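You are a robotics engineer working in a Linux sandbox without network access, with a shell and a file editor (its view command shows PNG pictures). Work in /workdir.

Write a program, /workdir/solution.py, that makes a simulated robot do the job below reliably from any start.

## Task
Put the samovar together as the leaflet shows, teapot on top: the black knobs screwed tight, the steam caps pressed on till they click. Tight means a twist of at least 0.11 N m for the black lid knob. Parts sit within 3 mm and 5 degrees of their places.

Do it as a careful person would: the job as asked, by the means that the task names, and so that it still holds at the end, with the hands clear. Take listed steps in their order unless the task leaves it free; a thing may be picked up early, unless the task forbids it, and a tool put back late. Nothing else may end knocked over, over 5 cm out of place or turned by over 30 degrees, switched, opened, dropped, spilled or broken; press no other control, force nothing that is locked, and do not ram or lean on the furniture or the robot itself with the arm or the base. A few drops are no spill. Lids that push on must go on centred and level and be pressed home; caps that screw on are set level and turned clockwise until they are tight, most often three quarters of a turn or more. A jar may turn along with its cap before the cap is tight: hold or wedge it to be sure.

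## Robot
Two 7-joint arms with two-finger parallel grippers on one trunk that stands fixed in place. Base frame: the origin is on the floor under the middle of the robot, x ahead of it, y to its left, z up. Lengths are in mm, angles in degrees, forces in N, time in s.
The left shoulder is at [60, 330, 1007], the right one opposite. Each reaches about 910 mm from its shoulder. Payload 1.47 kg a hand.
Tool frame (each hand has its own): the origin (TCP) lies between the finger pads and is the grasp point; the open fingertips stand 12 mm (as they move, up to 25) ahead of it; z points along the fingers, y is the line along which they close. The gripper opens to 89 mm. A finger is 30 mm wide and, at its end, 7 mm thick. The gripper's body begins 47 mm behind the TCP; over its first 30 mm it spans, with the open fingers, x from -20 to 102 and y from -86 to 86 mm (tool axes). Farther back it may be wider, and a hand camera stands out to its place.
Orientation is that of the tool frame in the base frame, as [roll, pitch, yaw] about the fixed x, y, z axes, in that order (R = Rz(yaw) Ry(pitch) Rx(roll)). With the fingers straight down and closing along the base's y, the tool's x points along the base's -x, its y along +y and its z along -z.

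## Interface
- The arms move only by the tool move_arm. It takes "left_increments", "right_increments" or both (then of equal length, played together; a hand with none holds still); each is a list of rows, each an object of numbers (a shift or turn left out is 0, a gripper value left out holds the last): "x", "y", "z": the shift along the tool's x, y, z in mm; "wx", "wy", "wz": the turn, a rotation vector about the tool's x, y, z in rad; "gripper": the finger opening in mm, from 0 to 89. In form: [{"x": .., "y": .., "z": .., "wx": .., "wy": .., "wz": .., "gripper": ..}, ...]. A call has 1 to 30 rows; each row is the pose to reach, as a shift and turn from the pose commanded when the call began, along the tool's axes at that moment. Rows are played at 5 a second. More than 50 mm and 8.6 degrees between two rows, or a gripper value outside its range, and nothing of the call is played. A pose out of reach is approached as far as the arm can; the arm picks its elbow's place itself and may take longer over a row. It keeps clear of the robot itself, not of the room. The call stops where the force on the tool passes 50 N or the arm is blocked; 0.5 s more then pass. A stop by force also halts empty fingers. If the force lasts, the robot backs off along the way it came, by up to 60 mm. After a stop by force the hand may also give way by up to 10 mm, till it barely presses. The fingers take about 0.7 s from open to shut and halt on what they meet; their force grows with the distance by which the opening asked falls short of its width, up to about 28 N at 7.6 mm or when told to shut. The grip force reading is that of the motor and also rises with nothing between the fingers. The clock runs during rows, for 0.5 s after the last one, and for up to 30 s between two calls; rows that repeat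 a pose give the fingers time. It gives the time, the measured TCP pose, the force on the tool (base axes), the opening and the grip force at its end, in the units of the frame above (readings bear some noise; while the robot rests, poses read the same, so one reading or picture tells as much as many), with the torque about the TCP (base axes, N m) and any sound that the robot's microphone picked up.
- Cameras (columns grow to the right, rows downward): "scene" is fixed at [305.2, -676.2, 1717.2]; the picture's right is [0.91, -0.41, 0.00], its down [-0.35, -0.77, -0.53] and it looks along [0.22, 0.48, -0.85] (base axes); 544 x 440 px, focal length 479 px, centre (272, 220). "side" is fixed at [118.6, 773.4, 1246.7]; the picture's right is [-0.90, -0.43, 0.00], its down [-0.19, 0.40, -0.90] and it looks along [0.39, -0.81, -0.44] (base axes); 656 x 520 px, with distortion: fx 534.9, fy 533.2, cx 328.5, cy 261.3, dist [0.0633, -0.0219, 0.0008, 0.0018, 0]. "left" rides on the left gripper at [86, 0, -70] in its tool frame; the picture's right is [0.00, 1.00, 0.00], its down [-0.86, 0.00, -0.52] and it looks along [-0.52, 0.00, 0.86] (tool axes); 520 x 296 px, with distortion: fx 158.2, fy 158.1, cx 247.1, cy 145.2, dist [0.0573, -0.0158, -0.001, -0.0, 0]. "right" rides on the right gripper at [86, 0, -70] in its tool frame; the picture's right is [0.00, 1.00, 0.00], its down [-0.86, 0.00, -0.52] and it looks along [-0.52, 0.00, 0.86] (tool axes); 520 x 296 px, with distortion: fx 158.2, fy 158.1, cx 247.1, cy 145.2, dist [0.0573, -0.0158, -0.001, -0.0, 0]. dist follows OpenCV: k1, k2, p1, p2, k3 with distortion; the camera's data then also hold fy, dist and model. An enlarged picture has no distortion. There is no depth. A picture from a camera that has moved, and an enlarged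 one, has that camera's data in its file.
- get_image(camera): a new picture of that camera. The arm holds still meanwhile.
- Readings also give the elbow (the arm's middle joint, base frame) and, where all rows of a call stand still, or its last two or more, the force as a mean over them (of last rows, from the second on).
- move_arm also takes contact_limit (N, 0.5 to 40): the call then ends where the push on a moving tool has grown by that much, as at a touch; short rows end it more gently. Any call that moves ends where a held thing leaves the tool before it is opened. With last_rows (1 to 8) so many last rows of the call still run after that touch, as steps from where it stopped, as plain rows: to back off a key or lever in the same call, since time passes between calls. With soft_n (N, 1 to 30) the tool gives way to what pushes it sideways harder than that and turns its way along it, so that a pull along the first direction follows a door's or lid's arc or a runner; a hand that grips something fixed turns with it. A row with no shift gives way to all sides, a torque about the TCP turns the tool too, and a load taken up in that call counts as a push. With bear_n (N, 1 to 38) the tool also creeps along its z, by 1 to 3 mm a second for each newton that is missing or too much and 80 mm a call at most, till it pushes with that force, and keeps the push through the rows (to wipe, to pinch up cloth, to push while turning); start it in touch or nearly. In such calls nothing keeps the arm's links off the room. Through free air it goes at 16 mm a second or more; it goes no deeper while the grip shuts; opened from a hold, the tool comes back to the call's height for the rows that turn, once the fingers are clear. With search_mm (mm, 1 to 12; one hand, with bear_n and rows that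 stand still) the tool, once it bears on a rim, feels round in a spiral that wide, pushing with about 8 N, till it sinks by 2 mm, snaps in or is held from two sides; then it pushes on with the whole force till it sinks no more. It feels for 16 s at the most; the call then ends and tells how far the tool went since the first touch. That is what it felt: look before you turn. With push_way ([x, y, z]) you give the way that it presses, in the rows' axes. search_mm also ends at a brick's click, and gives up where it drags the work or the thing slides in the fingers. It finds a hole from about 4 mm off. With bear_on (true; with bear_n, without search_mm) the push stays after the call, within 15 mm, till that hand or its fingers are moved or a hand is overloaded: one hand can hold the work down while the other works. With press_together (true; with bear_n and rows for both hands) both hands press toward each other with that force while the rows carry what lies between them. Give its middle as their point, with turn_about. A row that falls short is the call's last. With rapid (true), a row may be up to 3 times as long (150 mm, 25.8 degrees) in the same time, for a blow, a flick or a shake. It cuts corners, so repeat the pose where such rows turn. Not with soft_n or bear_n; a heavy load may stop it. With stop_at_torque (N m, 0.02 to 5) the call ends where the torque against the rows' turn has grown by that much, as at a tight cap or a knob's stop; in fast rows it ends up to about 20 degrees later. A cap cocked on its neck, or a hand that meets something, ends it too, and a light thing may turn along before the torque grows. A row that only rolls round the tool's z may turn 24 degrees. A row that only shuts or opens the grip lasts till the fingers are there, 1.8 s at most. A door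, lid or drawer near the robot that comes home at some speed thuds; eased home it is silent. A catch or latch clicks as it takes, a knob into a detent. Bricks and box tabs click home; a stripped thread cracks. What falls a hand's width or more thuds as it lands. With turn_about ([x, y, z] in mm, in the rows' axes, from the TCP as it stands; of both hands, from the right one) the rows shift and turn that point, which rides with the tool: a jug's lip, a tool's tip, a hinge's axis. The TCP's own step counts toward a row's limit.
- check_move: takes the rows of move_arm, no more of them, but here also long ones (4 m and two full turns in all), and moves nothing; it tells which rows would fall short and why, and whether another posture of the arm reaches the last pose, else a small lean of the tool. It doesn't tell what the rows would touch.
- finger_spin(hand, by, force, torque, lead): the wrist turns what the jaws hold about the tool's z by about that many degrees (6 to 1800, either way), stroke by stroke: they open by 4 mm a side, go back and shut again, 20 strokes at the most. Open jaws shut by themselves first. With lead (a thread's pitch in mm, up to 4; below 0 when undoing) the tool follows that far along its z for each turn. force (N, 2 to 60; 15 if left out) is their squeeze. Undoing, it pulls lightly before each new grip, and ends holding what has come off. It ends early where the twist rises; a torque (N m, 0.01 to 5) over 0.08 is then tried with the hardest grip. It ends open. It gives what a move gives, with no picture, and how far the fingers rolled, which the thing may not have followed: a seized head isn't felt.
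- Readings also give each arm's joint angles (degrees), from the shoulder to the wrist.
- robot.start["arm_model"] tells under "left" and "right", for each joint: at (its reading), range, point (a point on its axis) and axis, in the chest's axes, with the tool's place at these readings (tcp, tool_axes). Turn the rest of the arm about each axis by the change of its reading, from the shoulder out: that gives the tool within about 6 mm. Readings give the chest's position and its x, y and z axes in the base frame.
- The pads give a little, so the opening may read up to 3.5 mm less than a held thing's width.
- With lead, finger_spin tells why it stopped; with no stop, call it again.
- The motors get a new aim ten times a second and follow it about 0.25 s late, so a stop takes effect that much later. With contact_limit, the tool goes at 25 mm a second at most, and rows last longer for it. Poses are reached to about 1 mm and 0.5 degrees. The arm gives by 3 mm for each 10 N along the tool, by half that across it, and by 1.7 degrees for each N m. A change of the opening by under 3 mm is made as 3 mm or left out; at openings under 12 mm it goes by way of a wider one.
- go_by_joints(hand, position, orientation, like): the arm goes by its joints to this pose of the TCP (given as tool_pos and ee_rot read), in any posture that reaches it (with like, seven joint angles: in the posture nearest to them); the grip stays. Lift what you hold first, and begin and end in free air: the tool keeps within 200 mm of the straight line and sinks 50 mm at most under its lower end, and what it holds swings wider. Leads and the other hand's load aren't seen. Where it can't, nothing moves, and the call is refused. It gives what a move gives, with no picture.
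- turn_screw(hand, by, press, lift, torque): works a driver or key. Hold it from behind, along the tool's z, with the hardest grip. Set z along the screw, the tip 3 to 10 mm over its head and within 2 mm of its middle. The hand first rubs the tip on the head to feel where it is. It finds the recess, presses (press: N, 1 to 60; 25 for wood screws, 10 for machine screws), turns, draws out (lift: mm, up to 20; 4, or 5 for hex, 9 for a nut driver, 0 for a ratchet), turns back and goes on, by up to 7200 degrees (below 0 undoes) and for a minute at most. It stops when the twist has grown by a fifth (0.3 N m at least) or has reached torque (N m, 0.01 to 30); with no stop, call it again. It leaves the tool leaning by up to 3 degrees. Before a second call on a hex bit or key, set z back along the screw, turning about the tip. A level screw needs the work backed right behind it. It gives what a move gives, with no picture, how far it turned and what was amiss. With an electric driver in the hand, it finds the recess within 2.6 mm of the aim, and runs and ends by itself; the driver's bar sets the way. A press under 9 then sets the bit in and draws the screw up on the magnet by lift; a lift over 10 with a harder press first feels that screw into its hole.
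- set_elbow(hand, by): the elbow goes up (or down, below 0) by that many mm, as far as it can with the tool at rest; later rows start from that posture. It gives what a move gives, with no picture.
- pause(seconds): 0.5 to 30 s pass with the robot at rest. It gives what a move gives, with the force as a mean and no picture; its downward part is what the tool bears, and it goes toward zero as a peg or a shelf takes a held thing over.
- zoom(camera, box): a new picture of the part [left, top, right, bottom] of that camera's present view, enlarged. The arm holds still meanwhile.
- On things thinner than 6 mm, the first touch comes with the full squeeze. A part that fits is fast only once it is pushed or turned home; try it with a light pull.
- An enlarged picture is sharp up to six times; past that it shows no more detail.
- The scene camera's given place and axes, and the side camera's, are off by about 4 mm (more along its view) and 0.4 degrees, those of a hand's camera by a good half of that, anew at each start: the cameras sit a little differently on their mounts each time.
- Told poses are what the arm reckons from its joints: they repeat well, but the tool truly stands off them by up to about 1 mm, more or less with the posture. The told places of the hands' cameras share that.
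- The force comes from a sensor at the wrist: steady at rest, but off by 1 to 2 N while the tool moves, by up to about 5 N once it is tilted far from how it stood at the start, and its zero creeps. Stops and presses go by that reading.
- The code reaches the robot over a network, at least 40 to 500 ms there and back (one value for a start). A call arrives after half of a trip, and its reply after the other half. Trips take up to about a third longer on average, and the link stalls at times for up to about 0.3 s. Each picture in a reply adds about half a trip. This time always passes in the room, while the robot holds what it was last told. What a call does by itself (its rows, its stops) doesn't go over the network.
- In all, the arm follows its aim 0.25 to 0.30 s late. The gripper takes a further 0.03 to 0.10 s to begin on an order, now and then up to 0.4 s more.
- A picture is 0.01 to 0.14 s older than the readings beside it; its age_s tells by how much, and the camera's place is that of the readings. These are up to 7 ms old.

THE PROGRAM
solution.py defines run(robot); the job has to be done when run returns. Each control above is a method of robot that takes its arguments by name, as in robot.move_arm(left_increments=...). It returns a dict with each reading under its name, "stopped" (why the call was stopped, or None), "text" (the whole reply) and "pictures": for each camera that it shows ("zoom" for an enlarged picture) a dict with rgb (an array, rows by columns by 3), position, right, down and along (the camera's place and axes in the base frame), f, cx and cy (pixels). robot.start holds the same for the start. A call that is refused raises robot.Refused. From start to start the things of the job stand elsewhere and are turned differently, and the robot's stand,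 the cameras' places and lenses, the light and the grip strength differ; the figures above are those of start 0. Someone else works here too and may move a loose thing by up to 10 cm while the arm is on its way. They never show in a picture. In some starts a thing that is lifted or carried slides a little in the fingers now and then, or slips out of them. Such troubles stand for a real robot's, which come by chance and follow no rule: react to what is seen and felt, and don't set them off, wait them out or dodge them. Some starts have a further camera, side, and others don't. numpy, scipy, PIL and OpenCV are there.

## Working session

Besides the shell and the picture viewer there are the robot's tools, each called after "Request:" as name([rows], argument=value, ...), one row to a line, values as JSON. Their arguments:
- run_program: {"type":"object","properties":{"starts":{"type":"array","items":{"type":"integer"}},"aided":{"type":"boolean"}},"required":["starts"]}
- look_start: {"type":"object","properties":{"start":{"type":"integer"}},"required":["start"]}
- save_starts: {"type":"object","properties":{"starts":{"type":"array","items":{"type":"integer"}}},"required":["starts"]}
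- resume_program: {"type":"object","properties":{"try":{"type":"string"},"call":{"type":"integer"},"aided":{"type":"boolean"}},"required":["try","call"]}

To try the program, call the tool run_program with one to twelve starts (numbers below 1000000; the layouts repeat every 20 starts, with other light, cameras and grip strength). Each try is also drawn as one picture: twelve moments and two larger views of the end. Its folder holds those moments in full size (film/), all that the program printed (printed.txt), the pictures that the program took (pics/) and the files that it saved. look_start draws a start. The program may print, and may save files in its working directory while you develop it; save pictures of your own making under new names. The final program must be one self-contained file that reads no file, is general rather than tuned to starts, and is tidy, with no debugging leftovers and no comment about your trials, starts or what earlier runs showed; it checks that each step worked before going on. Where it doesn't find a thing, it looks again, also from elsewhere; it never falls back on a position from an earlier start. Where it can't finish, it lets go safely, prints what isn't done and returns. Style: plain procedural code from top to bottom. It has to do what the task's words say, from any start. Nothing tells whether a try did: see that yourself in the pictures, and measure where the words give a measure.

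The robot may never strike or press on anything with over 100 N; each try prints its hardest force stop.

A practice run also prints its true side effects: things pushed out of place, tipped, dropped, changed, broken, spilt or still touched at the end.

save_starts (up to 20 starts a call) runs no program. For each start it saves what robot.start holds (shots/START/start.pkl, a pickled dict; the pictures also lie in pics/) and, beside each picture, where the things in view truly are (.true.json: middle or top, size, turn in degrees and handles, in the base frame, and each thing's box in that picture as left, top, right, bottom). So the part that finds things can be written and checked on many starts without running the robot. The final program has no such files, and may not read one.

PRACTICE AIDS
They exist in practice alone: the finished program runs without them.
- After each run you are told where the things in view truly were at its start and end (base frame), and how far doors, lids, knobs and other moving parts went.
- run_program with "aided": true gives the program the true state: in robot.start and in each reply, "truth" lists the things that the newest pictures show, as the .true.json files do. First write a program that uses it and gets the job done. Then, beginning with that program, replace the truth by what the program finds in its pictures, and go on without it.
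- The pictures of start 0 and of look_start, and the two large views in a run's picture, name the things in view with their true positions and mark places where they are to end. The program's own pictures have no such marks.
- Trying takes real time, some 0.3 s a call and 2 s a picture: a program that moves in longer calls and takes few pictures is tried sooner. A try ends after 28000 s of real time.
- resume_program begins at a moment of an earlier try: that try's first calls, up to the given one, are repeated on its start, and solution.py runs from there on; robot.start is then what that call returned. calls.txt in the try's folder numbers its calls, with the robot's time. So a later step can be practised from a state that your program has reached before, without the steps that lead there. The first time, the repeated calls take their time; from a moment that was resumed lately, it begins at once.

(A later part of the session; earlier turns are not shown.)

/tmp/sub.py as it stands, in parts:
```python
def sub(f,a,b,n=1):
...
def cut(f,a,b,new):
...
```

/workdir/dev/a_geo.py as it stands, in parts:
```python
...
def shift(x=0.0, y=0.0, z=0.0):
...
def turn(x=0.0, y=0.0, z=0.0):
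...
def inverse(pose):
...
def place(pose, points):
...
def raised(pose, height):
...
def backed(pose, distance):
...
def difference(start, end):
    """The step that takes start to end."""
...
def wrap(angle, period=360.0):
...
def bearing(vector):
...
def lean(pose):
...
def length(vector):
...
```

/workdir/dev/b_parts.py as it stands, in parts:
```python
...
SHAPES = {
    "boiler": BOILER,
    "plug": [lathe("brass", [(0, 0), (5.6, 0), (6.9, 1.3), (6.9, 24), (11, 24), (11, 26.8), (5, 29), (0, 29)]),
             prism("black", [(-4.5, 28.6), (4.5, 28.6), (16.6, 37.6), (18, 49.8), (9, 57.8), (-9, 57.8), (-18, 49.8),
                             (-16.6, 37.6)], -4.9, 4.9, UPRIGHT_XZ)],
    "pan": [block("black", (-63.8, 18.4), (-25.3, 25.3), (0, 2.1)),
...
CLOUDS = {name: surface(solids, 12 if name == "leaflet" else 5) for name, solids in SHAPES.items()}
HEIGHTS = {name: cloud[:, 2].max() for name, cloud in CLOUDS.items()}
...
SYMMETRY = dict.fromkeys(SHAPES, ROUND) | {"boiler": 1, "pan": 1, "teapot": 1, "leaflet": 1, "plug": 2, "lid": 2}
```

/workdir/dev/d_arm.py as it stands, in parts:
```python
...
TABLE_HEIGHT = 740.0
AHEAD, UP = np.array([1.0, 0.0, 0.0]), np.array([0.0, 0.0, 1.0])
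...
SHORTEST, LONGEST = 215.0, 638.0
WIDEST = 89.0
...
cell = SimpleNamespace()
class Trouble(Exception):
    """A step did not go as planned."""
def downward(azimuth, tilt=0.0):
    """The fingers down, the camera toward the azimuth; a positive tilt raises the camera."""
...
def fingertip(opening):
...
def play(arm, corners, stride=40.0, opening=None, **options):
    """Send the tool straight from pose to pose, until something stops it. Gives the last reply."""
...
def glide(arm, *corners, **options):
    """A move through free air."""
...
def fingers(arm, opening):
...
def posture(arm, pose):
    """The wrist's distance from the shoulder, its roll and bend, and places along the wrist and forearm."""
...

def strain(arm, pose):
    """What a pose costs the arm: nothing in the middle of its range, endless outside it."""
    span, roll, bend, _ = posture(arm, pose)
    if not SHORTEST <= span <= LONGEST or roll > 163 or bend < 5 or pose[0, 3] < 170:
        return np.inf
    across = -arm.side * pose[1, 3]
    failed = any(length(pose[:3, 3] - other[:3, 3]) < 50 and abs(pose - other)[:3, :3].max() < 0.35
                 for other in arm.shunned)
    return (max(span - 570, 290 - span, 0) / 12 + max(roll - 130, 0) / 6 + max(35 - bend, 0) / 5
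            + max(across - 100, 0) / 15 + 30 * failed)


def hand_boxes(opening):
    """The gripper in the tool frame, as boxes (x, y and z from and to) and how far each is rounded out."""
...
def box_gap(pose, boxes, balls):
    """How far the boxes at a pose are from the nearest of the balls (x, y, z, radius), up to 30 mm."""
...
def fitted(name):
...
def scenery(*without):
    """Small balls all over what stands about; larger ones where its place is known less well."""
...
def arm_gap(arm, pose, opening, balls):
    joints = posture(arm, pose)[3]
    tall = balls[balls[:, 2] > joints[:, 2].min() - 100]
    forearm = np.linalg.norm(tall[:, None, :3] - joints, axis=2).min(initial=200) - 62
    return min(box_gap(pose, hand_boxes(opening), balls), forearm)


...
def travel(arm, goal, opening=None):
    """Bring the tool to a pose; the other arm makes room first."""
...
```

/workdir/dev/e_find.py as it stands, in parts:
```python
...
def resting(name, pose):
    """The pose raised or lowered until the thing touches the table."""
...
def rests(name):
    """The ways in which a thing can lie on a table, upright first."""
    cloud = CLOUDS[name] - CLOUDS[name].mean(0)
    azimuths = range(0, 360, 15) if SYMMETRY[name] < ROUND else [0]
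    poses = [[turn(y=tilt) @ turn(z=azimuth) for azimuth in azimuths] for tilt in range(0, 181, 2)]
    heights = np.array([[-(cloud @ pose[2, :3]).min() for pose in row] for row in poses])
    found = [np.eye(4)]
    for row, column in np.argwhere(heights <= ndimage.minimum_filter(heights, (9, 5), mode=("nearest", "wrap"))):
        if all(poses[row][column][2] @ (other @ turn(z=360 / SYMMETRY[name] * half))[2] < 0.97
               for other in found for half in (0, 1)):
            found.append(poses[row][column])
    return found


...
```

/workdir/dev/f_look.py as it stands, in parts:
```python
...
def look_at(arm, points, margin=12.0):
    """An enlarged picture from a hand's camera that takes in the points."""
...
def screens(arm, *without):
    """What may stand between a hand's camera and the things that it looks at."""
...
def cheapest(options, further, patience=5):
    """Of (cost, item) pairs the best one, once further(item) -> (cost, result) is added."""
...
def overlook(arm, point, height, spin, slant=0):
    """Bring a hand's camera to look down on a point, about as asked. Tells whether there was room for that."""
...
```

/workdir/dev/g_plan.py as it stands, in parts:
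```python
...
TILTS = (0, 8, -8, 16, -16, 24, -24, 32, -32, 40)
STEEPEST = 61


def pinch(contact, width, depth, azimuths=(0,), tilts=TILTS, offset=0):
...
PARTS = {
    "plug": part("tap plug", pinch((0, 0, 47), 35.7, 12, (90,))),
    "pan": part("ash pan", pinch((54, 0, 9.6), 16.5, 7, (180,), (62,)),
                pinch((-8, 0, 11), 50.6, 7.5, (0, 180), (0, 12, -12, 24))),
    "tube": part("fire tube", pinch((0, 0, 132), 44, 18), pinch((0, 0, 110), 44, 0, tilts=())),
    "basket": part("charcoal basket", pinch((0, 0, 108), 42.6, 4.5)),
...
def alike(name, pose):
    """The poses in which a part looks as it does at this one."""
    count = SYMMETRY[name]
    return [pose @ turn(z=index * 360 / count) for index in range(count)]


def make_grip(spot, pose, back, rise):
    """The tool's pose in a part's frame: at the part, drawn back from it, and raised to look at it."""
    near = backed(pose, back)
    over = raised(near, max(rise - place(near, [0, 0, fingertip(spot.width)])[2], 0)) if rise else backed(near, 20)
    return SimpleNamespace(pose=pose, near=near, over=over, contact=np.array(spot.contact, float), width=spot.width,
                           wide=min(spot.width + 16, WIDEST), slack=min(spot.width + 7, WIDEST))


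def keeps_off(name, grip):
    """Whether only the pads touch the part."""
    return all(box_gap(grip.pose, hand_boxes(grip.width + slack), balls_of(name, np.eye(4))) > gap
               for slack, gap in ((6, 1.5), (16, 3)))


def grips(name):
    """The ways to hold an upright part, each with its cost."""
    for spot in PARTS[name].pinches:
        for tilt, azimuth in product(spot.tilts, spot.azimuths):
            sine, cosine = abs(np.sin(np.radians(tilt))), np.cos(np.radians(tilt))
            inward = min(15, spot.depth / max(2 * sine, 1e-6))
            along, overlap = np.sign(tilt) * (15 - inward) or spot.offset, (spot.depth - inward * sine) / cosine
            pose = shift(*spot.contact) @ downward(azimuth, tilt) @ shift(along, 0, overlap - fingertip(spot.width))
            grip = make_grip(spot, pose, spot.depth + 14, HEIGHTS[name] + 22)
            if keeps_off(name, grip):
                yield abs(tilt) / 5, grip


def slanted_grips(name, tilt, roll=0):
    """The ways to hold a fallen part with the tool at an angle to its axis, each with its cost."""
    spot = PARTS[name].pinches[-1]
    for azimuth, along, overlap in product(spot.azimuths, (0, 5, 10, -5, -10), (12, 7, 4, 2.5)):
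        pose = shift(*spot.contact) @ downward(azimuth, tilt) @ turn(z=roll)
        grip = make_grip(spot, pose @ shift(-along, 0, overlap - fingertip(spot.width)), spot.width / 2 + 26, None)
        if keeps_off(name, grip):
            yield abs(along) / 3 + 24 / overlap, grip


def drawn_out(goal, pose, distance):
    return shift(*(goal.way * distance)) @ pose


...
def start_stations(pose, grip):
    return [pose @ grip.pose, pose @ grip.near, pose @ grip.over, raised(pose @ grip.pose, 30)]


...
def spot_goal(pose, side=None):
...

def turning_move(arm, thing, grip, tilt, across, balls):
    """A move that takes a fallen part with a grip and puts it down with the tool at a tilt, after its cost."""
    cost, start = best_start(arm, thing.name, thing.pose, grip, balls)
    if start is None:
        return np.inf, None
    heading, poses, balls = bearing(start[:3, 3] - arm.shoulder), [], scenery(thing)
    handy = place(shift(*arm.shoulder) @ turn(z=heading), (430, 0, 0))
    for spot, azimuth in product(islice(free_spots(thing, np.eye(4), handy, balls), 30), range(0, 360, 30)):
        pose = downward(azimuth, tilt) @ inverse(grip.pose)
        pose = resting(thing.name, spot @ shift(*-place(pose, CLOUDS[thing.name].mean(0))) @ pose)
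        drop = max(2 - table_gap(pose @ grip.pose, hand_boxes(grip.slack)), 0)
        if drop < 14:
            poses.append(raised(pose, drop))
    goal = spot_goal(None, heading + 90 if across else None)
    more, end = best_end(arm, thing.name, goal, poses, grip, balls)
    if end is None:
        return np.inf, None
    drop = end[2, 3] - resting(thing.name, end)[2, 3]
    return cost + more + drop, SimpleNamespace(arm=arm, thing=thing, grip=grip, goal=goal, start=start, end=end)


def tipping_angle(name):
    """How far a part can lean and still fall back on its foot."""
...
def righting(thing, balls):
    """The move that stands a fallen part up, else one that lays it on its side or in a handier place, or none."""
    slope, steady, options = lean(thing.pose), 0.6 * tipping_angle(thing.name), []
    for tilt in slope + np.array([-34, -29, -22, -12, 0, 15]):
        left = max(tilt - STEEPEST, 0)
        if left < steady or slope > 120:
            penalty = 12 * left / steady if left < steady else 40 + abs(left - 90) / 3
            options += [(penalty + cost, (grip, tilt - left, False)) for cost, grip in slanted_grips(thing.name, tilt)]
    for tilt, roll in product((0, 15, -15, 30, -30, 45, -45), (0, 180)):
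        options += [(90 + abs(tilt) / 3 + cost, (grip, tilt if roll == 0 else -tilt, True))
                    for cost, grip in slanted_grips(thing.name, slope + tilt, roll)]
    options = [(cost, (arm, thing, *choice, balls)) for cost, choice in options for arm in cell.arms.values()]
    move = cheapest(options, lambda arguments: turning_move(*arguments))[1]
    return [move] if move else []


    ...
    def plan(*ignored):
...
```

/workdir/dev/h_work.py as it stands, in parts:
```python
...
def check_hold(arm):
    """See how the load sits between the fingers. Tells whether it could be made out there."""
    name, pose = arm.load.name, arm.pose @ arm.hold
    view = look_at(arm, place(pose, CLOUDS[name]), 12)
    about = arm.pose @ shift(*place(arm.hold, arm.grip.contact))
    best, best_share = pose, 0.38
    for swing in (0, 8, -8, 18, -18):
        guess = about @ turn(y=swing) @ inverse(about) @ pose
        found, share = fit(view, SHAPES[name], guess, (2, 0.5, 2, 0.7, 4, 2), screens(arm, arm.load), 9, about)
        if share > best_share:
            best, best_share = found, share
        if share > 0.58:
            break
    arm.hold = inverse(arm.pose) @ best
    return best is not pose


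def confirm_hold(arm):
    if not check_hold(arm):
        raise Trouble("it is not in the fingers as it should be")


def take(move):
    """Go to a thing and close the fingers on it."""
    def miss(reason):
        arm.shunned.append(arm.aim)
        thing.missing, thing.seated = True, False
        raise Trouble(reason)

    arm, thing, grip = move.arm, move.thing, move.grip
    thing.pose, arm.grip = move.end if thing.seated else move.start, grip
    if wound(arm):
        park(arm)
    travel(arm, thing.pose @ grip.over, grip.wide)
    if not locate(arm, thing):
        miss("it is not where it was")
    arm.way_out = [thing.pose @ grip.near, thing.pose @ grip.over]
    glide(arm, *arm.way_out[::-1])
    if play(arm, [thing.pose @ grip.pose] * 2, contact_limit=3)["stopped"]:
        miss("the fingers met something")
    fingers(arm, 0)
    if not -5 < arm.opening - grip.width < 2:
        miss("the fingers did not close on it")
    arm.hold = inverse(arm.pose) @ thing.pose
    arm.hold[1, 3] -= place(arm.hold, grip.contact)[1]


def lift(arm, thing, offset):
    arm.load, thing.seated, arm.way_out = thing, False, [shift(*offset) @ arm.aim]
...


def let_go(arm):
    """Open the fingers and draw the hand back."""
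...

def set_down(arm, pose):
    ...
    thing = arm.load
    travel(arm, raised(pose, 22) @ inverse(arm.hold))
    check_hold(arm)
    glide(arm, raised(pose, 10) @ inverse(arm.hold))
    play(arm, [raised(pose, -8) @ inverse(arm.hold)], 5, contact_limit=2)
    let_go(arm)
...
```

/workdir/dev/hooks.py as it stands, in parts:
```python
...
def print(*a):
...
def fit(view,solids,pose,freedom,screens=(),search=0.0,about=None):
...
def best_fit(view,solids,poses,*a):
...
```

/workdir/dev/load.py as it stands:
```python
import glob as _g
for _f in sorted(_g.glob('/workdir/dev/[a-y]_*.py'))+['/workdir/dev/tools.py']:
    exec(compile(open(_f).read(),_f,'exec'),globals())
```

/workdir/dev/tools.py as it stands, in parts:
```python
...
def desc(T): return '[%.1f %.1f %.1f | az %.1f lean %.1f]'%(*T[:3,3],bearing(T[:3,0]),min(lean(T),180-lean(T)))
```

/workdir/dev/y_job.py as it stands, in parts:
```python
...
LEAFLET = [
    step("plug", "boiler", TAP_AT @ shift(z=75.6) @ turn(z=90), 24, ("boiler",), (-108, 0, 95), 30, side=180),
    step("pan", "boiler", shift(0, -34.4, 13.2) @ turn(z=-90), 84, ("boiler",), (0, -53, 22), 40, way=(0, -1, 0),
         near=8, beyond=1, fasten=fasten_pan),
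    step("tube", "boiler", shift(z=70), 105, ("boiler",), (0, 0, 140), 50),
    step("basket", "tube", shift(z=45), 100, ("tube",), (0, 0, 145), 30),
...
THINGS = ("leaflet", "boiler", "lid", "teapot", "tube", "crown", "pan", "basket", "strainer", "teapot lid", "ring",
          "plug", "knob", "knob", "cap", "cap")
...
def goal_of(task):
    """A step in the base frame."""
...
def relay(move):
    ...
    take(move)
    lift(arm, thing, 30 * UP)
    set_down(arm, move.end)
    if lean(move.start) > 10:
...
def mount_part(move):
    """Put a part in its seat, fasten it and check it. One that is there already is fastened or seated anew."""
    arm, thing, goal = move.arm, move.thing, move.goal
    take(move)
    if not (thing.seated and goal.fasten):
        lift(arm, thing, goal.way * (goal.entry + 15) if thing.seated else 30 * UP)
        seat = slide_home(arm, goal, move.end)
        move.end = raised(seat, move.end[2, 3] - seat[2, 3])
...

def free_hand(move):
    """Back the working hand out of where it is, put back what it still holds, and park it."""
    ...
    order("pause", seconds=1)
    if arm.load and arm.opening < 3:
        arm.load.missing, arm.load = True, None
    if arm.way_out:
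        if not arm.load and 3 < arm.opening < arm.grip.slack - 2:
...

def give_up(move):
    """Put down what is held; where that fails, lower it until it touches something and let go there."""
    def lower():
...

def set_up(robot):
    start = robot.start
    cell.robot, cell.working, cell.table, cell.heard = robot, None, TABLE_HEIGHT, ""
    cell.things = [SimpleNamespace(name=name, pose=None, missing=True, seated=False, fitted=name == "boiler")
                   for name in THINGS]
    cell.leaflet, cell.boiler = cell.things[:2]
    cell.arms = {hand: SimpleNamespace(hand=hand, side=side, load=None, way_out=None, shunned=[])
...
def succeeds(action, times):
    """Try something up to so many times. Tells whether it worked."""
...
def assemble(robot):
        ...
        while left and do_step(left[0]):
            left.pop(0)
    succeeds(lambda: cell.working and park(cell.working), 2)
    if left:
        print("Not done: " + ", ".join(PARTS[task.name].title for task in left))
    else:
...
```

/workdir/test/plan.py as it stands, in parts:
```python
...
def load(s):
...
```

View /workdir/pics/m.png

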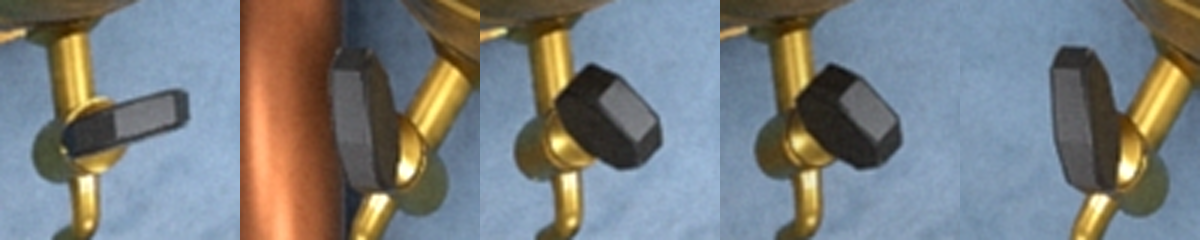

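```bash
cd /workdir && cp -r dev /tmp/dev_bak_$(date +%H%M) && cat /tmp/sub.py && cat > /tmp/e1.py <<'E'
exec(open('/tmp/sub.py').read())
# tube is the same either way up
sub('dev/e_find.py','''    poses = [[turn(y=tilt) @ turn(z=azimuth) for azimuth in azimuths] for tilt in range(0, 181, 2)]
''','''    tilts = range(0, 91 if name == "tube" else 181, 2)
    poses = [[turn(y=tilt) @ turn(z=azimuth) for azimuth in azimuths] for tilt in tilts]
''',1)
sub('dev/e_find.py','''"""The ways in which a thing can lie on a table, upright first."""''','''"""The ways in which a thing can lie on a table, upright first. The tube is the same either way up."""''',1)
# the other arm
sub('dev/d_arm.py','''def strain(arm, pose):
    """What a pose costs the arm: nothing in the middle of its range, endless outside it."""
    span, roll, bend, _ = posture(arm, pose)
    if not SHORTEST <= span <= LONGEST or roll > 163 or bend < 5 or pose[0, 3] < 170:
        return np.inf
''','''def body_gap(arm, joints):
    """How far places along an arm are from the other arm's shoulder."""
    return np.linalg.norm(joints - arm.shoulder * (1, -1, 1), axis=1).min() - 200


def strain(arm, pose):
    """What a pose costs the arm: nothing in the middle of its range, endless outside it."""
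    span, roll, bend, joints = posture(arm, pose)
    if not SHORTEST <= span <= LONGEST or roll > 163 or bend < 5 or pose[0, 3] < 170 or body_gap(arm, joints) < 20:
        return np.inf
''',1)
sub('dev/d_arm.py','''            + max(across - 100, 0) / 15 + 30 * failed)''','''            + max(across - 100, 0) / 15 + max(80 - body_gap(arm, joints), 0) / 6 + 30 * failed)''',1)
sub('dev/d_arm.py','''    return min(box_gap(pose, hand_boxes(opening), balls), forearm)''','''    return min(box_gap(pose, hand_boxes(opening), balls), forearm, body_gap(arm, joints))''',1)

f='dev/g_plan.py'
sub(f,'''STEEPEST = 61
''','''STEEPEST = 61
LIFT = 45
''',1)
cut(f,'def make_grip(','def keeps_off(','''def upright_grip(name, spot, pose):
    """The tool's poses in a part's frame: at the part, drawn back from it, raised to look at it, and lifting it.
    Also how wide the fingers open to take it and to let it go, and the least that they may close to."""
    near = backed(pose, spot.depth + 14)
    over = raised(near, max(HEIGHTS[name] + 22 - place(near, [0, 0, fingertip(spot.width)])[2], 0))
    return SimpleNamespace(pose=pose, near=near, over=over, away=raised(pose, LIFT), contact=np.array(spot.contact),
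                           width=spot.width, wide=min(spot.width + 16, WIDEST), slack=min(spot.width + 7, WIDEST),
                           least=spot.width - 5)


def fallen_grip(name, contact, width, pose, least):
    """The same for a part that lies: the tool comes and goes along its own axis, with the fingers clear of it all."""
    near = backed(pose, width / 2 + 26)
    wide = min(2 * abs(place(inverse(pose), CLOUDS[name])[:, 1]).max() + 14, width + 40, WIDEST)
    return SimpleNamespace(pose=pose, near=near, over=backed(near, 20), away=backed(pose, LIFT),
                           contact=np.array(contact), width=width, wide=wide, slack=wide, least=least)


''')
sub(f,'grip = make_grip(spot, pose, spot.depth + 14, HEIGHTS[name] + 22)','grip = upright_grip(name, spot, pose)',1)
cut(f,'def slanted_grips(','def drawn_out(','''def slanted_grips(name, tilt):
    """The ways to hold a fallen part with the tool at an angle to its axis, each with its cost."""
    spot = PARTS[name].pinches[-1]
    for azimuth, along, overlap in product(spot.azimuths, (0, 5, 10, -5, -10), (12, 7, 4, 2.5)):
        pose = shift(*spot.contact) @ downward(azimuth, tilt) @ shift(-along, 0, overlap - fingertip(spot.width))
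        grip = fallen_grip(name, spot.contact, spot.width, pose, spot.width - 5)
        if keeps_off(name, grip):
            yield abs(along) / 3 + 24 / overlap, grip


def rough_grips(thing, tilt):
    """The ways to pinch a fallen part round its middle, just as it lies, each with its cost."""
    cloud, back = place(thing.pose, CLOUDS[thing.name]), inverse(thing.pose)
    middle = cloud.mean(0)
    for azimuth in range(0, 360, 15):
        tip = shift(*middle[:2], max(middle[2] - 12, cell.table + 3)) @ downward(azimuth, tilt)
        tip = tip @ shift(15 * np.sign(tilt))
        local = place(inverse(tip), cloud)
        held = local[(abs(local[:, 0]) < 15) & (local[:, 2] < 0), 1]
        if len(held) and np.ptp(held) < WIDEST - 10:
            width, pose = np.ptp(held), back @ tip @ shift(y=(held.min() + held.max()) / 2)
            grip = fallen_grip(thing.name, place(back, middle), width, backed(pose, fingertip(width)), 3)
            if keeps_off(thing.name, grip):
                yield width / 3, grip


''')
sub(f,'''    return [pose @ grip.pose, pose @ grip.near, pose @ grip.over, raised(pose @ grip.pose, 30)]''','''    return [pose @ tool for tool in (grip.pose, grip.near, grip.over, grip.away)]''',1)
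sub(f,'''    goal = spot_goal(None, heading + 90 if across else None)
''','''    twist = bearing((start @ grip.pose)[:3, 0]) - bearing(start[:3, 2])
    goal = spot_goal(None, heading + twist + 90 if across else None)
''',1)
sub(f,'''    for tilt, roll in product((0, 15, -15, 30, -30, 45, -45), (0, 180)):
        options += [(90 + abs(tilt) / 3 + cost, (grip, tilt if roll == 0 else -tilt, True))
                    for cost, grip in slanted_grips(thing.name, slope + tilt, roll)]
''','''    for tilt in (0, 20, -20, 40, -40, 58):
        options += [(90 + abs(tilt) / 5 + cost, (grip, tilt, True)) for cost, grip in rough_grips(thing, tilt)]
''',1)
sub(f,'''    count = SYMMETRY[name]
    return [pose @ turn(z=index * 360 / count) for index in range(count)]''','''    count, ends = SYMMETRY[name], [pose]
    if name == "tube" and lean(pose) > 45:
        ends.append(pose @ shift(z=HEIGHTS[name]) @ turn(x=180))
    return [end @ turn(z=index * 360 / count) for end in ends for index in range(count)]''',1)

f='dev/h_work.py'
sub(f,'''    for swing in (0, 8, -8, 18, -18):
        guess = about @ turn(y=swing) @ inverse(about) @ pose
        found, share = fit(view, SHAPES[name], guess, (2, 0.5, 2, 0.7, 4, 2), screens(arm, arm.load), 9, about)
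''','''    for swing, reach in ((0, 9), (0, 0), (8, 9), (-8, 9), (18, 9), (-18, 9)):
        guess = about @ turn(y=swing) @ inverse(about) @ pose
        found, share = fit(view, SHAPES[name], guess, (2, 0.5, 2, 0.7, 4, 2), screens(arm, arm.load), reach, about)
''',1)
sub(f,'''    if not -5 < arm.opening - grip.width < 2:
        miss("the fingers did not close on it")
    arm.hold = inverse(arm.pose) @ thing.pose
''','''    if not grip.least < arm.opening < grip.width + 3:
        miss("the fingers did not close on it")
    arm.hold, arm.shut = inverse(arm.pose) @ thing.pose, arm.opening
''',1)
cut(f,'def lift(','def let_go(','''def lift(arm, thing, tool):
    arm.load, thing.seated, arm.way_out = thing, False, [tool]
    glide(arm, tool)
    check_hold(arm)


''')
sub(f,'''    travel(arm, raised(pose, 22) @ inverse(arm.hold))
    check_hold(arm)
    glide(arm, raised(pose, 10) @ inverse(arm.hold))
''','''    travel(arm, raised(pose, LIFT) @ inverse(arm.hold))
    if check_hold(arm):
        glide(arm, raised(pose, 15) @ inverse(arm.hold))
''',1)
sub(f,'''def confirm_hold(arm):
    if not check_hold(arm):
        raise Trouble("it is not in the fingers as it should be")


''','',1)
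sub(f,'''        confirm_hold(arm)
''','''        if not check_hold(arm):
            raise Trouble("it is not in the fingers as it should be")
''',1)

f='dev/y_job.py'
sub(f,'''    lift(arm, thing, 30 * UP)
''','''    lift(arm, thing, thing.pose @ move.grip.away)
''',1)
sub(f,'''    if not (thing.seated and goal.fasten):
        lift(arm, thing, goal.way * (goal.entry + 15) if thing.seated else 30 * UP)
''','''    if not thing.seated and length(difference(thing.pose, move.end)[:3]) < 4:
        play(arm, [move.end @ inverse(arm.hold)] * 2, contact_limit=8)
    elif not (thing.seated and goal.fasten):
        lift(arm, thing, drawn_out(goal, arm.aim, goal.entry + 15) if thing.seated else thing.pose @ move.grip.away)
''',1)
sub(f,'''    """Put a part in its seat, fasten it and check it. One that is there already is fastened or seated anew."""''','''    """Put a part in its seat, fasten it and check it. One that is there already is turned, fastened or seated anew."""''',1)
sub(f,'''    if arm.load and arm.opening < 3:
        arm.load.missing, arm.load = True, None
''','''    if arm.load and not max(arm.shut - 5, 3) < arm.opening < arm.shut + 5:
        if arm.opening > 3:
            lower(arm)
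        arm.load.missing, arm.load = True, None
''',1)
sub(f,'''def free_hand(move):''','''def lower(arm):
    """Lower what the fingers have caught until it touches something, and let it go there."""
    play(arm, [raised(arm.pose, cell.table - arm.pose[2, 3])], 8, contact_limit=3)
    fingers(arm, arm.opening + 8)
    arm.way_out = None
    play(arm, [backed(arm.aim, 60)], contact_limit=12)


def free_hand(move):''',1)
cut(f,'def give_up(','def set_up(','''def knocked_askew(task):
    """Look at a fitted part again. One that has been turned out of true no longer counts as fitted."""
    arm, thing = cell.working, fitted(task.name)
    cloud = place(thing.pose, CLOUDS[thing.name])
    if not overlook(arm, cloud.mean(0), 200, 0):
        return False
    poses = [thing.pose @ turn(z=angle) for angle in range(0, 180, 15)]
    pose, share = best_fit(look_at(arm, cloud), SHAPES[thing.name], poses, (2, 2, 1.5, 1, 1, 6), screens(arm, thing), 5)
    if share > 0.5 and abs(wrap(difference(goal_of(task).pose, pose)[5], 180)) > 5:
        thing.pose, thing.fitted, thing.seated = pose, False, False
    return not thing.fitted


def give_up(move):
    """Put down what is held, if need be right where it is."""
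    arm = cell.working
    if not succeeds(lambda: free_hand(move), 1) and arm.load:
        succeeds(lambda: lower(arm), 1)
        arm.load = None


''')
E
python /tmp/e1.py; grep -n "def cut" -A6 /tmp/sub.py
```

```text
def sub(f,a,b,n=1):
    s=open(f).read(); assert s.count(a)>=1,(f,a); open(f,'w').write(s.replace(a,b) if n==0 else s.replace(a,b,n))
def cut(f,a,b,new):
    "replace from a up to (not including) b"
    s=open(f).read(); i=s.index(a); j=s.index(b,i+1) if b else len(s); open(f,'w').write(s[:i]+new+s[j:])
3:def cut(f,a,b,new):
4-    "replace from a up to (not including) b"
5-    s=open(f).read(); i=s.index(a); j=s.index(b,i+1) if b else len(s); open(f,'w').write(s[:i]+new+s[j:])
```

```bash
cd /workdir && cat > /tmp/e2.py <<'E'
exec(open('/tmp/sub.py').read())
f='dev/y_job.py'
cut(f,'def knocked_askew(','def give_up(','''def check_plug():
    """What falls may hit the tap plug. If that has been turned out of true, it no longer counts as fitted."""
    arm, plug, cell.fell = cell.working, fitted("plug"), False
    cloud = place(plug.pose, CLOUDS["plug"])
    if overlook(arm, cloud.mean(0), 200, 0):
        poses = [plug.pose @ turn(z=angle) for angle in range(0, 180, 15)]
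        pose, share = best_fit(look_at(arm, cloud), SHAPES["plug"], poses, (2, 2, 1.5, 1, 1, 6), screens(arm, plug), 5)
        if share > 0.5 and abs(wrap(difference(goal_of(LEAFLET[0]).pose, pose)[5], 180)) > 5:
            plug.pose, plug.fitted, plug.seated = pose, False, False


''')
sub(f,'''        arm.load.missing, arm.load = True, None
''','''        arm.load.missing, arm.load, cell.fell = True, None, True
''',1)
sub(f,'''cell.robot, cell.working, cell.table, cell.heard = robot, None, TABLE_HEIGHT, ""''','''cell.robot, cell.working, cell.table, cell.heard, cell.fell = robot, None, TABLE_HEIGHT, "", False''',1)
sub(f,'''            left.pop(0)
''','''            left.pop(0)
            if cell.fell and succeeds(check_plug, 1) and not any(thing.name == "plug" for thing in mounted()):
                left.insert(0, LEAFLET[0])
''',1)
E
python /tmp/e2.py; grep -n "thing.fitted" dev/[a-y]_*.py | cut -c1-170; cat test/right.py
```

```text
dev/d_arm.py:176:    return next(thing for thing in cell.things if thing.name == name and thing.fitted)
dev/d_arm.py:181:    balls = [balls_of(thing.name, thing.pose, 0 if thing.fitted else 6) for thing in others(*without)]
dev/f_look.py:118:        if thing is cell.boiler or not (thing.fitted or thing.seated):
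dev/h_work.py:94:    guides = [thing for thing in cell.things if thing.fitted and thing.name in goal.guides]
dev/h_work.py:105:        if thing.fitted and (thing.name in goal.guides or "boiler" in goal.guides):
dev/i_fasten.py:11:    cloud = np.vstack([place(thing.pose, surface(SHAPES[thing.name], 2)) for thing in others() if thing.fitted])
dev/i_fasten.py:70:            if thing.fitted and thing.name in goal.guides:
dev/y_job.py:44:    parts = [thing for thing in accounted() if thing.name == name and not thing.fitted]
dev/y_job.py:89:    thing.fitted = True
"""right.py part... : random fallen poses; plan righting offline"""
__name__='x'
exec(open('test/plan.py').read())
for name in sys.argv[1:]:
    R=rests(name); print(name,'rests',[int(lean(r)) for r in R],'tip',tipping_angle(name),flush=True)
    for ri,rest in enumerate(R[1:]):
        if lean(rest)>140 and not os.environ.get('ALL'): continue
        out=[]; t0=time.time()
        for k in range(int(os.environ.get('K',8))):
            rng=np.random.default_rng(k+17*ri); load(int(rng.integers(20)))
            c=[t for t in cell.things if t.name==name]
            if not c: continue
            th=c[0]
            for task in LEAFLET:
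                if task.name==name: break
                c=[t for t in cell.things if t.name==task.name and not t.fitted]
                o=c[0] if c else SimpleNamespace(name=task.name,missing=False,seated=False)
                o.pose=goal_of(task).pose; o.fitted=True
                if not c: cell.things.append(o)
            home=th.pose[:3,3]
            while True:
                spot=cell.boiler.pose[:3,3]+rng.uniform(0.2,1)*(home-cell.boiler.pose[:3,3])+np.r_[rng.normal(0,70,2),0]
                p=resting(name,shift(*spot)@turn(z=rng.uniform(0,360))@rest@shift(*-CLOUDS[name].mean(0)))
                if cKDTree(scenery(th)[:,:3]).query(place(p,CLOUDS[name]))[0].min()>5 and over_table(spot,30) and (spot[0]<cell.boiler.pose[0,3]+90 or spot[1]>cell.boiler.pose[1,3]-60): break
            th.pose=p; n=0; s=''
            try:
                while lean(th.pose)>10 and n<4:
                    m=next_move(th,goal_of(task)); act(m); n+=1
                    if m.thing is not th: s+='a'; continue
                    L=lean(m.end); s+='%d,'%L
                    best=R[0] if L<tipping_angle(name) else min(R[1:],key=lambda r:abs(lean(r)-L))
                    th.pose=resting(name,shift(*m.end[:3,3])@turn(z=bearing(m.end[:3,2]))@best) if lean(best)>5 else resting(name,shift(*m.end[:3,3]))
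                out.append(s[:-1] if lean(th.pose)<10 else s+'LOOP')
            except Trouble as e: out.append(s+('ROUTE' if 'way' in str(e) else 'NONE')+'(%d,%d)'%tuple(p[:2,3]-cell.boiler.pose[:2,3]))
        print('  ',int(lean(rest)),' '.join(out),'%.0fs'%(time.time()-t0),flush=True)
```

```bash
cd /workdir && cat > /tmp/e3.py <<'E'
exec(open('/tmp/sub.py').read())
f='dev/y_job.py'
sub(f,'not any(thing.name == "plug" for thing in mounted())','not cell.plug.fitted')
sub(f,'cell.working, fitted("plug"), False','cell.working, cell.plug, False')
sub(f,'cell.leaflet, cell.boiler = cell.things[:2]','cell.leaflet, cell.boiler, cell.plug = (cell.things[THINGS.index(name)] for name in ("leaflet", "boiler", "plug"))')
E
python /tmp/e3.py; export OMP_NUM_THREADS=1; (K=10 timeout 550 python test/right.py plug knob cap "teapot lid" strainer > /tmp/r1.txt 2>&1 &  K=10 timeout 550 python test/right.py tube basket crown teapot lid pan > /tmp/r2.txt 2>&1; wait); cut -c1-200 /tmp/r1.txt /tmp/r2.txt
```

```text
plug rests [0, 100, 180] tip 12
   100 4 4 99,100,100,100,LOOP 100,100,100,100,LOOP 100,4 5 100,100,99,100,LOOP 100,100,100,4 100,100,5 5 97s
knob rests [0, 72, 89, 180] tip 23
   72 72,0 0 0 0 0 10 72,10 0 0 0 86s
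   89 89,0 89,0 89,0 0 89,0 0 0 89,7 89,7 89,0 107s
cap rests [0, 89, 144, 180] tip 47
   89 17 17 0 16 17 17 17 17 17 17 43s
teapot lid rests [0, 136, 180] tip 84
   136 41 45 45 90,41 NONE(-85,-3) 46 45 45 41 46 171s
strainer rests [0, 84, 180] tip 40
   84 0 0 0 22 0 0 0 0 0 0 26s
tube rests [0, 89] tip 17
   89 0 0 0 0 89,0 a89,0 0 0 0 0 92s
basket rests [0, 88, 180] tip 16
   88 0 NONE(234,-48) 0 88,0 0 88,0 88,0 4 0 88,0 94s
crown rests [0, 72, 180] tip 41
   72 11 10 10 72,10 10 10 10 11 10 11 37s
teapot rests [0, 70, 70, 116, 116, 180] tip 40
   70 0 0 0 8 0 0 0 0 0 0 113s
   70 9 0 0 0 0 0 0 0 8 0 121s
   116 21 NONE(-153,-45) NONE(-76,-180) NONE(-220,-245) 116,21 21 NONE(-106,-209) 21 21 NONE(-23,-238) 38s
   116 NONE(-119,-223) 21 NONE(-78,-281) 21 116,NONE(28,-355) a21 NONE(-97,-137) a21 NONE(-6,-247) NONE(-7,-147) 50s
lid rests [0, 180] tip 87
pan rests [0, 89, 89, 89, 180] tip 74
```

```bash
cd /workdir && cat test/plan.py | head -50; cat > /tmp/map.py <<'E'
__name__='x'
exec(open('test/plan.py').read())
load(0)
cell.things=[t for t in cell.things if t.name in('boiler',)]
cell.things[0].pose=shift(900,0,740)
for name,ri in (('plug',1),('basket',1),('teapot',3),('teapot lid',1),('knob',2)):
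    rest=rests(name)[ri]; th=SimpleNamespace(name=name,pose=None,fitted=False,missing=False); cell.things=cell.things[:1]+[th]
    for dist in (330,430,520):
      out=[]
      for ang in range(0,360,30):
        arm=cell.arms['left']; spot=arm.shoulder+(dist,0,0)
        p=turn(z=ang-bearing(rest[:3,2]))@rest
        th.pose=resting(name,shift(*spot)@p@shift(*-CLOUDS[name].mean(0)))
        slope, steady, options = lean(th.pose), 0.6 * tipping_angle(name), []
        for tilt in slope + np.array([-34, -29, -22, -12, 0, 15]):
            left = max(tilt - STEEPEST, 0)
            if left < steady:
                options += [(12*left/steady + cost, (arm,th,grip, tilt - left, False,scenery(th))) for cost, grip in slanted_grips(name, tilt)]
        c,m=cheapest(options, lambda a: turning_move(*a))
        out.append('%4.0f'%c if m else '   -')
      print(name,int(lean(rest)),dist,' '.join(out),flush=True)
E
OMP_NUM_THREADS=1 timeout 550 python /tmp/map.py
```

```text
"""plan.py layout... ; env SEED shuffles parts by up to 10 cm; plans and routes, no robot"""
import os
exec(open('dev/load.py').read())
LOW=[]
def glide(arm,*corners,opening=None,**o):
    if opening is not None: arm.opening=opening
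    arm.pose=arm.aim=corners[-1]; arm.joints=np.zeros(7); arm.joints[6]=arm.side*to_polar(arm,arm.pose)[3]
_fr=free_route
def free_route(arm,goal,opening):
    t=time.time(); r=_fr(arm,goal,opening); b=scenery(arm.load); g=min(free_gap(arm,p,opening,b) for p in r[:-1] or r)
    LOW.append((g,time.time()-t)); return r
def act(m):
    arm,th,grip=m.arm,m.thing,m.grip; th.pose=m.start; arm.grip=grip
    travel(arm,th.pose@grip.over,grip.wide)
    arm.load,arm.hold=th,inverse(grip.pose); glide(arm,raised(th.pose@grip.pose,30),opening=grip.width)
    if m.goal.host: travel(arm,peeking(m.goal,drawn_out(m.goal,m.end,m.goal.entry+15)@grip.pose))
    else: travel(arm,raised(m.end,22)@grip.pose)
    th.pose=m.end; arm.load=None
    glide(arm,backed(m.end@grip.pose,length(grip.near[:3,3]-grip.pose[:3,3])+25),opening=grip.slack)
def shuffle(rng,things):
    for th in things:
        for _ in range(50):
            a=rng.uniform(0,6.28); r=rng.uniform(40,100); p=shift(r*np.cos(a),r*np.sin(a))@th.pose
            c=place(p,CLOUDS[th.name])
            if cKDTree(scenery(th)[:,:2]).query(c[:,:2])[0].min()>12 and over_table(p[:3,3],50) and p[0,3]<cell.top[1,0]-90: th.pose=p; break
def load(s):
    set_up(SimpleNamespace(start=pickle.load(open(f'shots/{s}/start.pkl','rb'))))
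    things_from(shot_truth(s))
    for a in cell.arms.values(): cell.working=a; glide(a,from_polar(a,np.array([380,50*a.side,cell.table+360,0,0,0])),opening=89)
if __name__=='__main__':
  for s in map(int,sys.argv[1:]):
    load(s); out=[]; t0=time.time(); LOW.clear()
    if os.environ.get('SEED'): shuffle(np.random.default_rng(s+100*int(os.environ['SEED'])),[t for t in cell.things if t.name in PARTS])
    for task in LEAFLET[:int(os.environ.get("N",13))]:
        c=[t for t in cell.things if t.name==task.name and not t.fitted]
        goal=goal_of(task)
        if c:
            th=c[0]
            for k in range(6):
                try: p=next_move(th,goal)
                except Trouble: out.append(task.name+':NONE'); break
                if p.goal is not goal: out.append(f"{p.thing.name}:{p.arm.hand[0]}{np.degrees(np.arcsin(p.grip.pose[2,0])):.0f}"+'->%d,%d'%tuple(p.end[:2,3]-cell.boiler.pose[:2,3]))
                try: act(p)
                except Trouble as e:
                    out.append(f'{p.thing.name}:ROUTE'+('+' if p.arm.load else '')); p.arm.load=None; p.thing.pose=p.start
                    glide(p.arm,from_polar(p.arm,np.array([380,50*p.arm.side,cell.table+360,0,0,0])))
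                    if sum('ROUTE' in o for o in out)>1: break
                    continue
                if p.goal is goal: break
            else: out.append(task.name+':LOOP')
plug 100 330   18   18   18   18    -    -    -    -    -   18   18   18
plug 100 430   18   18   18   18   18    -    -    -   18   18   18   18
plug 100 520    -   23   18   18   18   24    -   24   18   18   18   23
basket 88 330    2    2    2    2    5   14    -   14    5    2    2    2
basket 88 430    3    2    2    2    2    7   27    7    2    2    2    2
basket 88 520   13    8    3    2    2    4   19    4    2    2    3    8
teapot 116 330   17   17   17   17   18    -    -    -    -   21   17   17
teapot 116 430   19   20   17   17   17   21    -    -   26   17   17   17
teapot 116 520    -    -    -   17   17   18    -    -   22   17   17   22
teapot lid 136 330   13   13   13   13   17   26    -   26   17   13   13   13
teapot lid 136 430   13   13   13   13   14   18   29   18   14   13   13   13
teapot lid 136 520   17   15   13   13   13   19   27   19   13   13   13   15
knob 89 330    6    6    6    7   20   31    -   31   20    7    6    6
knob 89 430    6    6    6    6    7   19    -   19    7    6    6    6
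knob 89 520   10    8    6    6    6   12    -   12    6    6    6    8
```

```bash
cd /workdir && cat > /tmp/e4.py <<'E'
exec(open('/tmp/sub.py').read())
f='dev/g_plan.py'
sub(f,'heading + twist + 90 if across else None','heading + twist if handy_way else None')
sub(f,'def turning_move(arm, thing, grip, tilt, across, balls):','def turning_move(arm, thing, grip, tilt, handy_way, balls):')
sub('test/plan.py','glide(arm,raised(th.pose@grip.pose,30),opening=grip.width)','glide(arm,th.pose@grip.away,opening=grip.width)')
sub('test/plan.py','raised(m.end,22)','raised(m.end,LIFT)')
sub('test/right.py',"L=lean(m.end); s+='%d,'%L","L=lean(m.end); s+='%d,'%L\n                    if os.environ.get('V'): print('     ',m.arm.hand,desc(m.start),desc(m.end),desc(m.start@m.grip.pose),bearing(m.end[:3,2])-bearing(m.end[:3,3]-m.arm.shoulder))")
E
python /tmp/e4.py; export OMP_NUM_THREADS=1; (V=1 K=10 timeout 550 python test/right.py plug > /tmp/r1.txt 2>&1 &  K=10 timeout 550 python test/right.py knob basket > /tmp/r2.txt 2>&1; wait); cut -c1-200 /tmp/r1.txt /tmp/r2.txt
```

```text
plug rests [0, 100, 180] tip 12
      left [350.3 6.4 755.4 | az 105.7 lean 80.0] [304.8 -30.0 740.5 | az -90.0 lean 5.0] [302.7 -7.0 769.9 | az -164.3 lean 34.0] 55.756314078002525
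      right [673.2 -483.8 755.4 | az 22.3 lean 80.0] [475.8 -456.6 740.5 | az -30.0 lean 5.0] [654.4 -438.0 769.9 | az 112.3 lean 34.0] 76.93938987277714
      right [631.0 -203.9 755.4 | az -171.0 lean 80.0] [378.6 -101.9 755.4 | az 54.0 lean 80.0] [630.2 -182.0 771.8 | az -75.0 lean 40.0] -71.5911677151525
      right [378.6 -101.9 755.4 | az 54.0 lean 80.0] [369.3 -296.2 755.4 | az 129.0 lean 80.0] [398.3 -123.1 767.3 | az 165.0 lean 0.0] 32.77055418086062
      right [369.3 -296.2 755.4 | az 129.0 lean 80.0] [483.4 -354.0 755.4 | az 114.0 lean 80.0] [390.6 -280.7 767.8 | az -135.0 lean 0.0] 27.242316733002305
      right [483.4 -354.0 755.4 | az -66.0 lean 80.0] [388.0 -476.3 740.5 | az -30.0 lean 5.0] [528.7 -333.9 769.9 | az 24.0 lean 34.0] 84.045196365799
      right [629.6 -200.0 755.4 | az 123.9 lean 80.0] [621.9 -214.1 755.4 | az 138.9 lean 80.0] [650.6 -191.2 771.8 | az 45.0 lean 40.0] 37.240557778441335
      right [621.9 -214.1 755.4 | az 138.9 lean 80.0] [456.3 -311.6 755.4 | az 108.9 lean 80.0] [645.5 -191.4 771.1 | az 60.0 lean 20.0] 16.240065888095508
      right [456.3 -311.6 755.4 | az 108.9 lean 80.0] [464.7 -318.5 755.4 | az 108.9 lean 80.0] [482.3 -305.3 767.8 | az 30.0 lean 0.0] 17.27692897368363
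      right [464.7 -318.5 755.4 | az 108.9 lean 80.0] [464.9 -326.3 755.4 | az 108.9 lean 80.0] [490.7 -312.3 767.8 | az 30.0 lean 0.0] 18.377648974773745
      right [434.3 -43.2 755.4 | az 43.8 lean 80.0] [482.4 -186.6 755.4 | az 133.8 lean 80.0] [446.2 -63.8 771.8 | az -30.0 lean 40.0] 25.041096651964946
      right [482.4 -186.6 755.4 | az 133.8 lean 80.0] [468.3 -269.9 755.4 | az 133.8 lean 80.0] [505.5 -170.9 767.6 | az -120.0 lean 0.0] 35.41848460212792
      right [468.3 -269.9 755.4 | az 133.8 lean 80.0] [459.2 -266.9 755.4 | az 88.8 lean 80.0] [487.4 -252.0 767.8 | az 45.0 lean 0.0] -10.199721259502697
      right [459.2 -266.9 755.4 | az 88.8 lean 80.0] [459.3 -269.1 755.4 | az 103.8 lean 80.0] [479.9 -266.9 772.0 | az -15.0 lean 20.0] 5.111299925498841
      left [382.7 168.2 755.4 | az -70.6 lean 80.0] [445.6 139.3 740.5 | az 150.0 lean 5.0] [429.4 184.7 769.9 | az 19.4 lean 34.0] -93.68359917350338
      right [455.4 66.9 755.4 | az 108.6 lean 80.0] [306.1 35.0 755.4 | az 138.6 lean 80.0] [479.5 80.4 770.1 | az 150.0 lean 40.0] -7.399497222570886
      left [306.1 35.0 755.4 | az -41.4 lean 80.0] [356.7 21.7 740.5 | az 150.0 lean 5.0] [338.9 72.1 769.9 | az 48.6 lean 34.0] -73.90653638646464
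      left [352.2 10.1 755.4 | az -161.9 lean 80.0] [375.8 34.4 755.4 | az 33.1 lean 80.0] [343.4 34.8 767.8 | az 105.0 lean 0.0] -13.82791338275603
      right [375.8 34.4 755.4 | az -146.9 lean 80.0] [342.8 12.9 740.5 | az 30.0 lean 5.0] [402.8 -7.1 769.9 | az -56.9 lean 34.0] 69.49366534802697
      left [406.3 -26.6 755.4 | az 128.5 lean 80.0] [449.1 85.6 755.4 | az 23.5 lean 80.0] [430.4 -1.6 771.1 | az 15.0 lean 20.0] -34.361047270181025
      right [449.1 85.6 755.4 | az 23.5 lean 80.0] [353.4 -32.4 755.4 | az 128.5 lean 80.0] [461.5 62.1 767.8 | az -75.0 lean 0.0] -6.899383314292855
      left [353.4 -32.4 755.4 | az 128.5 lean 80.0] [354.2 16.3 755.4 | az 38.5 lean 80.0] [372.9 -14.4 767.8 | az 30.0 lean 0.0] -4.663161312657365
      left [354.2 16.3 755.4 | az 38.5 lean 80.0] [357.9 36.9 755.4 | az 38.5 lean 80.0] [372.3 -3.2 767.8 | az -60.0 lean 0.0] -6.955774014177216
      left [332.2 43.5 755.4 | az 167.8 lean 80.0] [357.4 20.2 740.5 | az 150.0 lean 5.0] [321.7 -4.9 769.9 | az -102.2 lean 34.0] -73.83158436498434
   100 4 4 99,100,100,4 100,100,100,100,LOOP 100,100,100,100,LOOP 5 100,5 100,4 100,100,100,100,LOOP 5 42s
knob rests [0, 72, 89, 180] tip 23
   72 72,0 0 0 0 0 10 72,0 0 0 0 39s
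   89 89,0 89,0 89,7 0 89,0 0 0 89,0 89,89,7 89,7 56s
basket rests [0, 88, 180] tip 16
   88 0 NONE(234,-48) 0 88,88,88,0 0 88,4 88,0 4 0 88,88,0 54s
```

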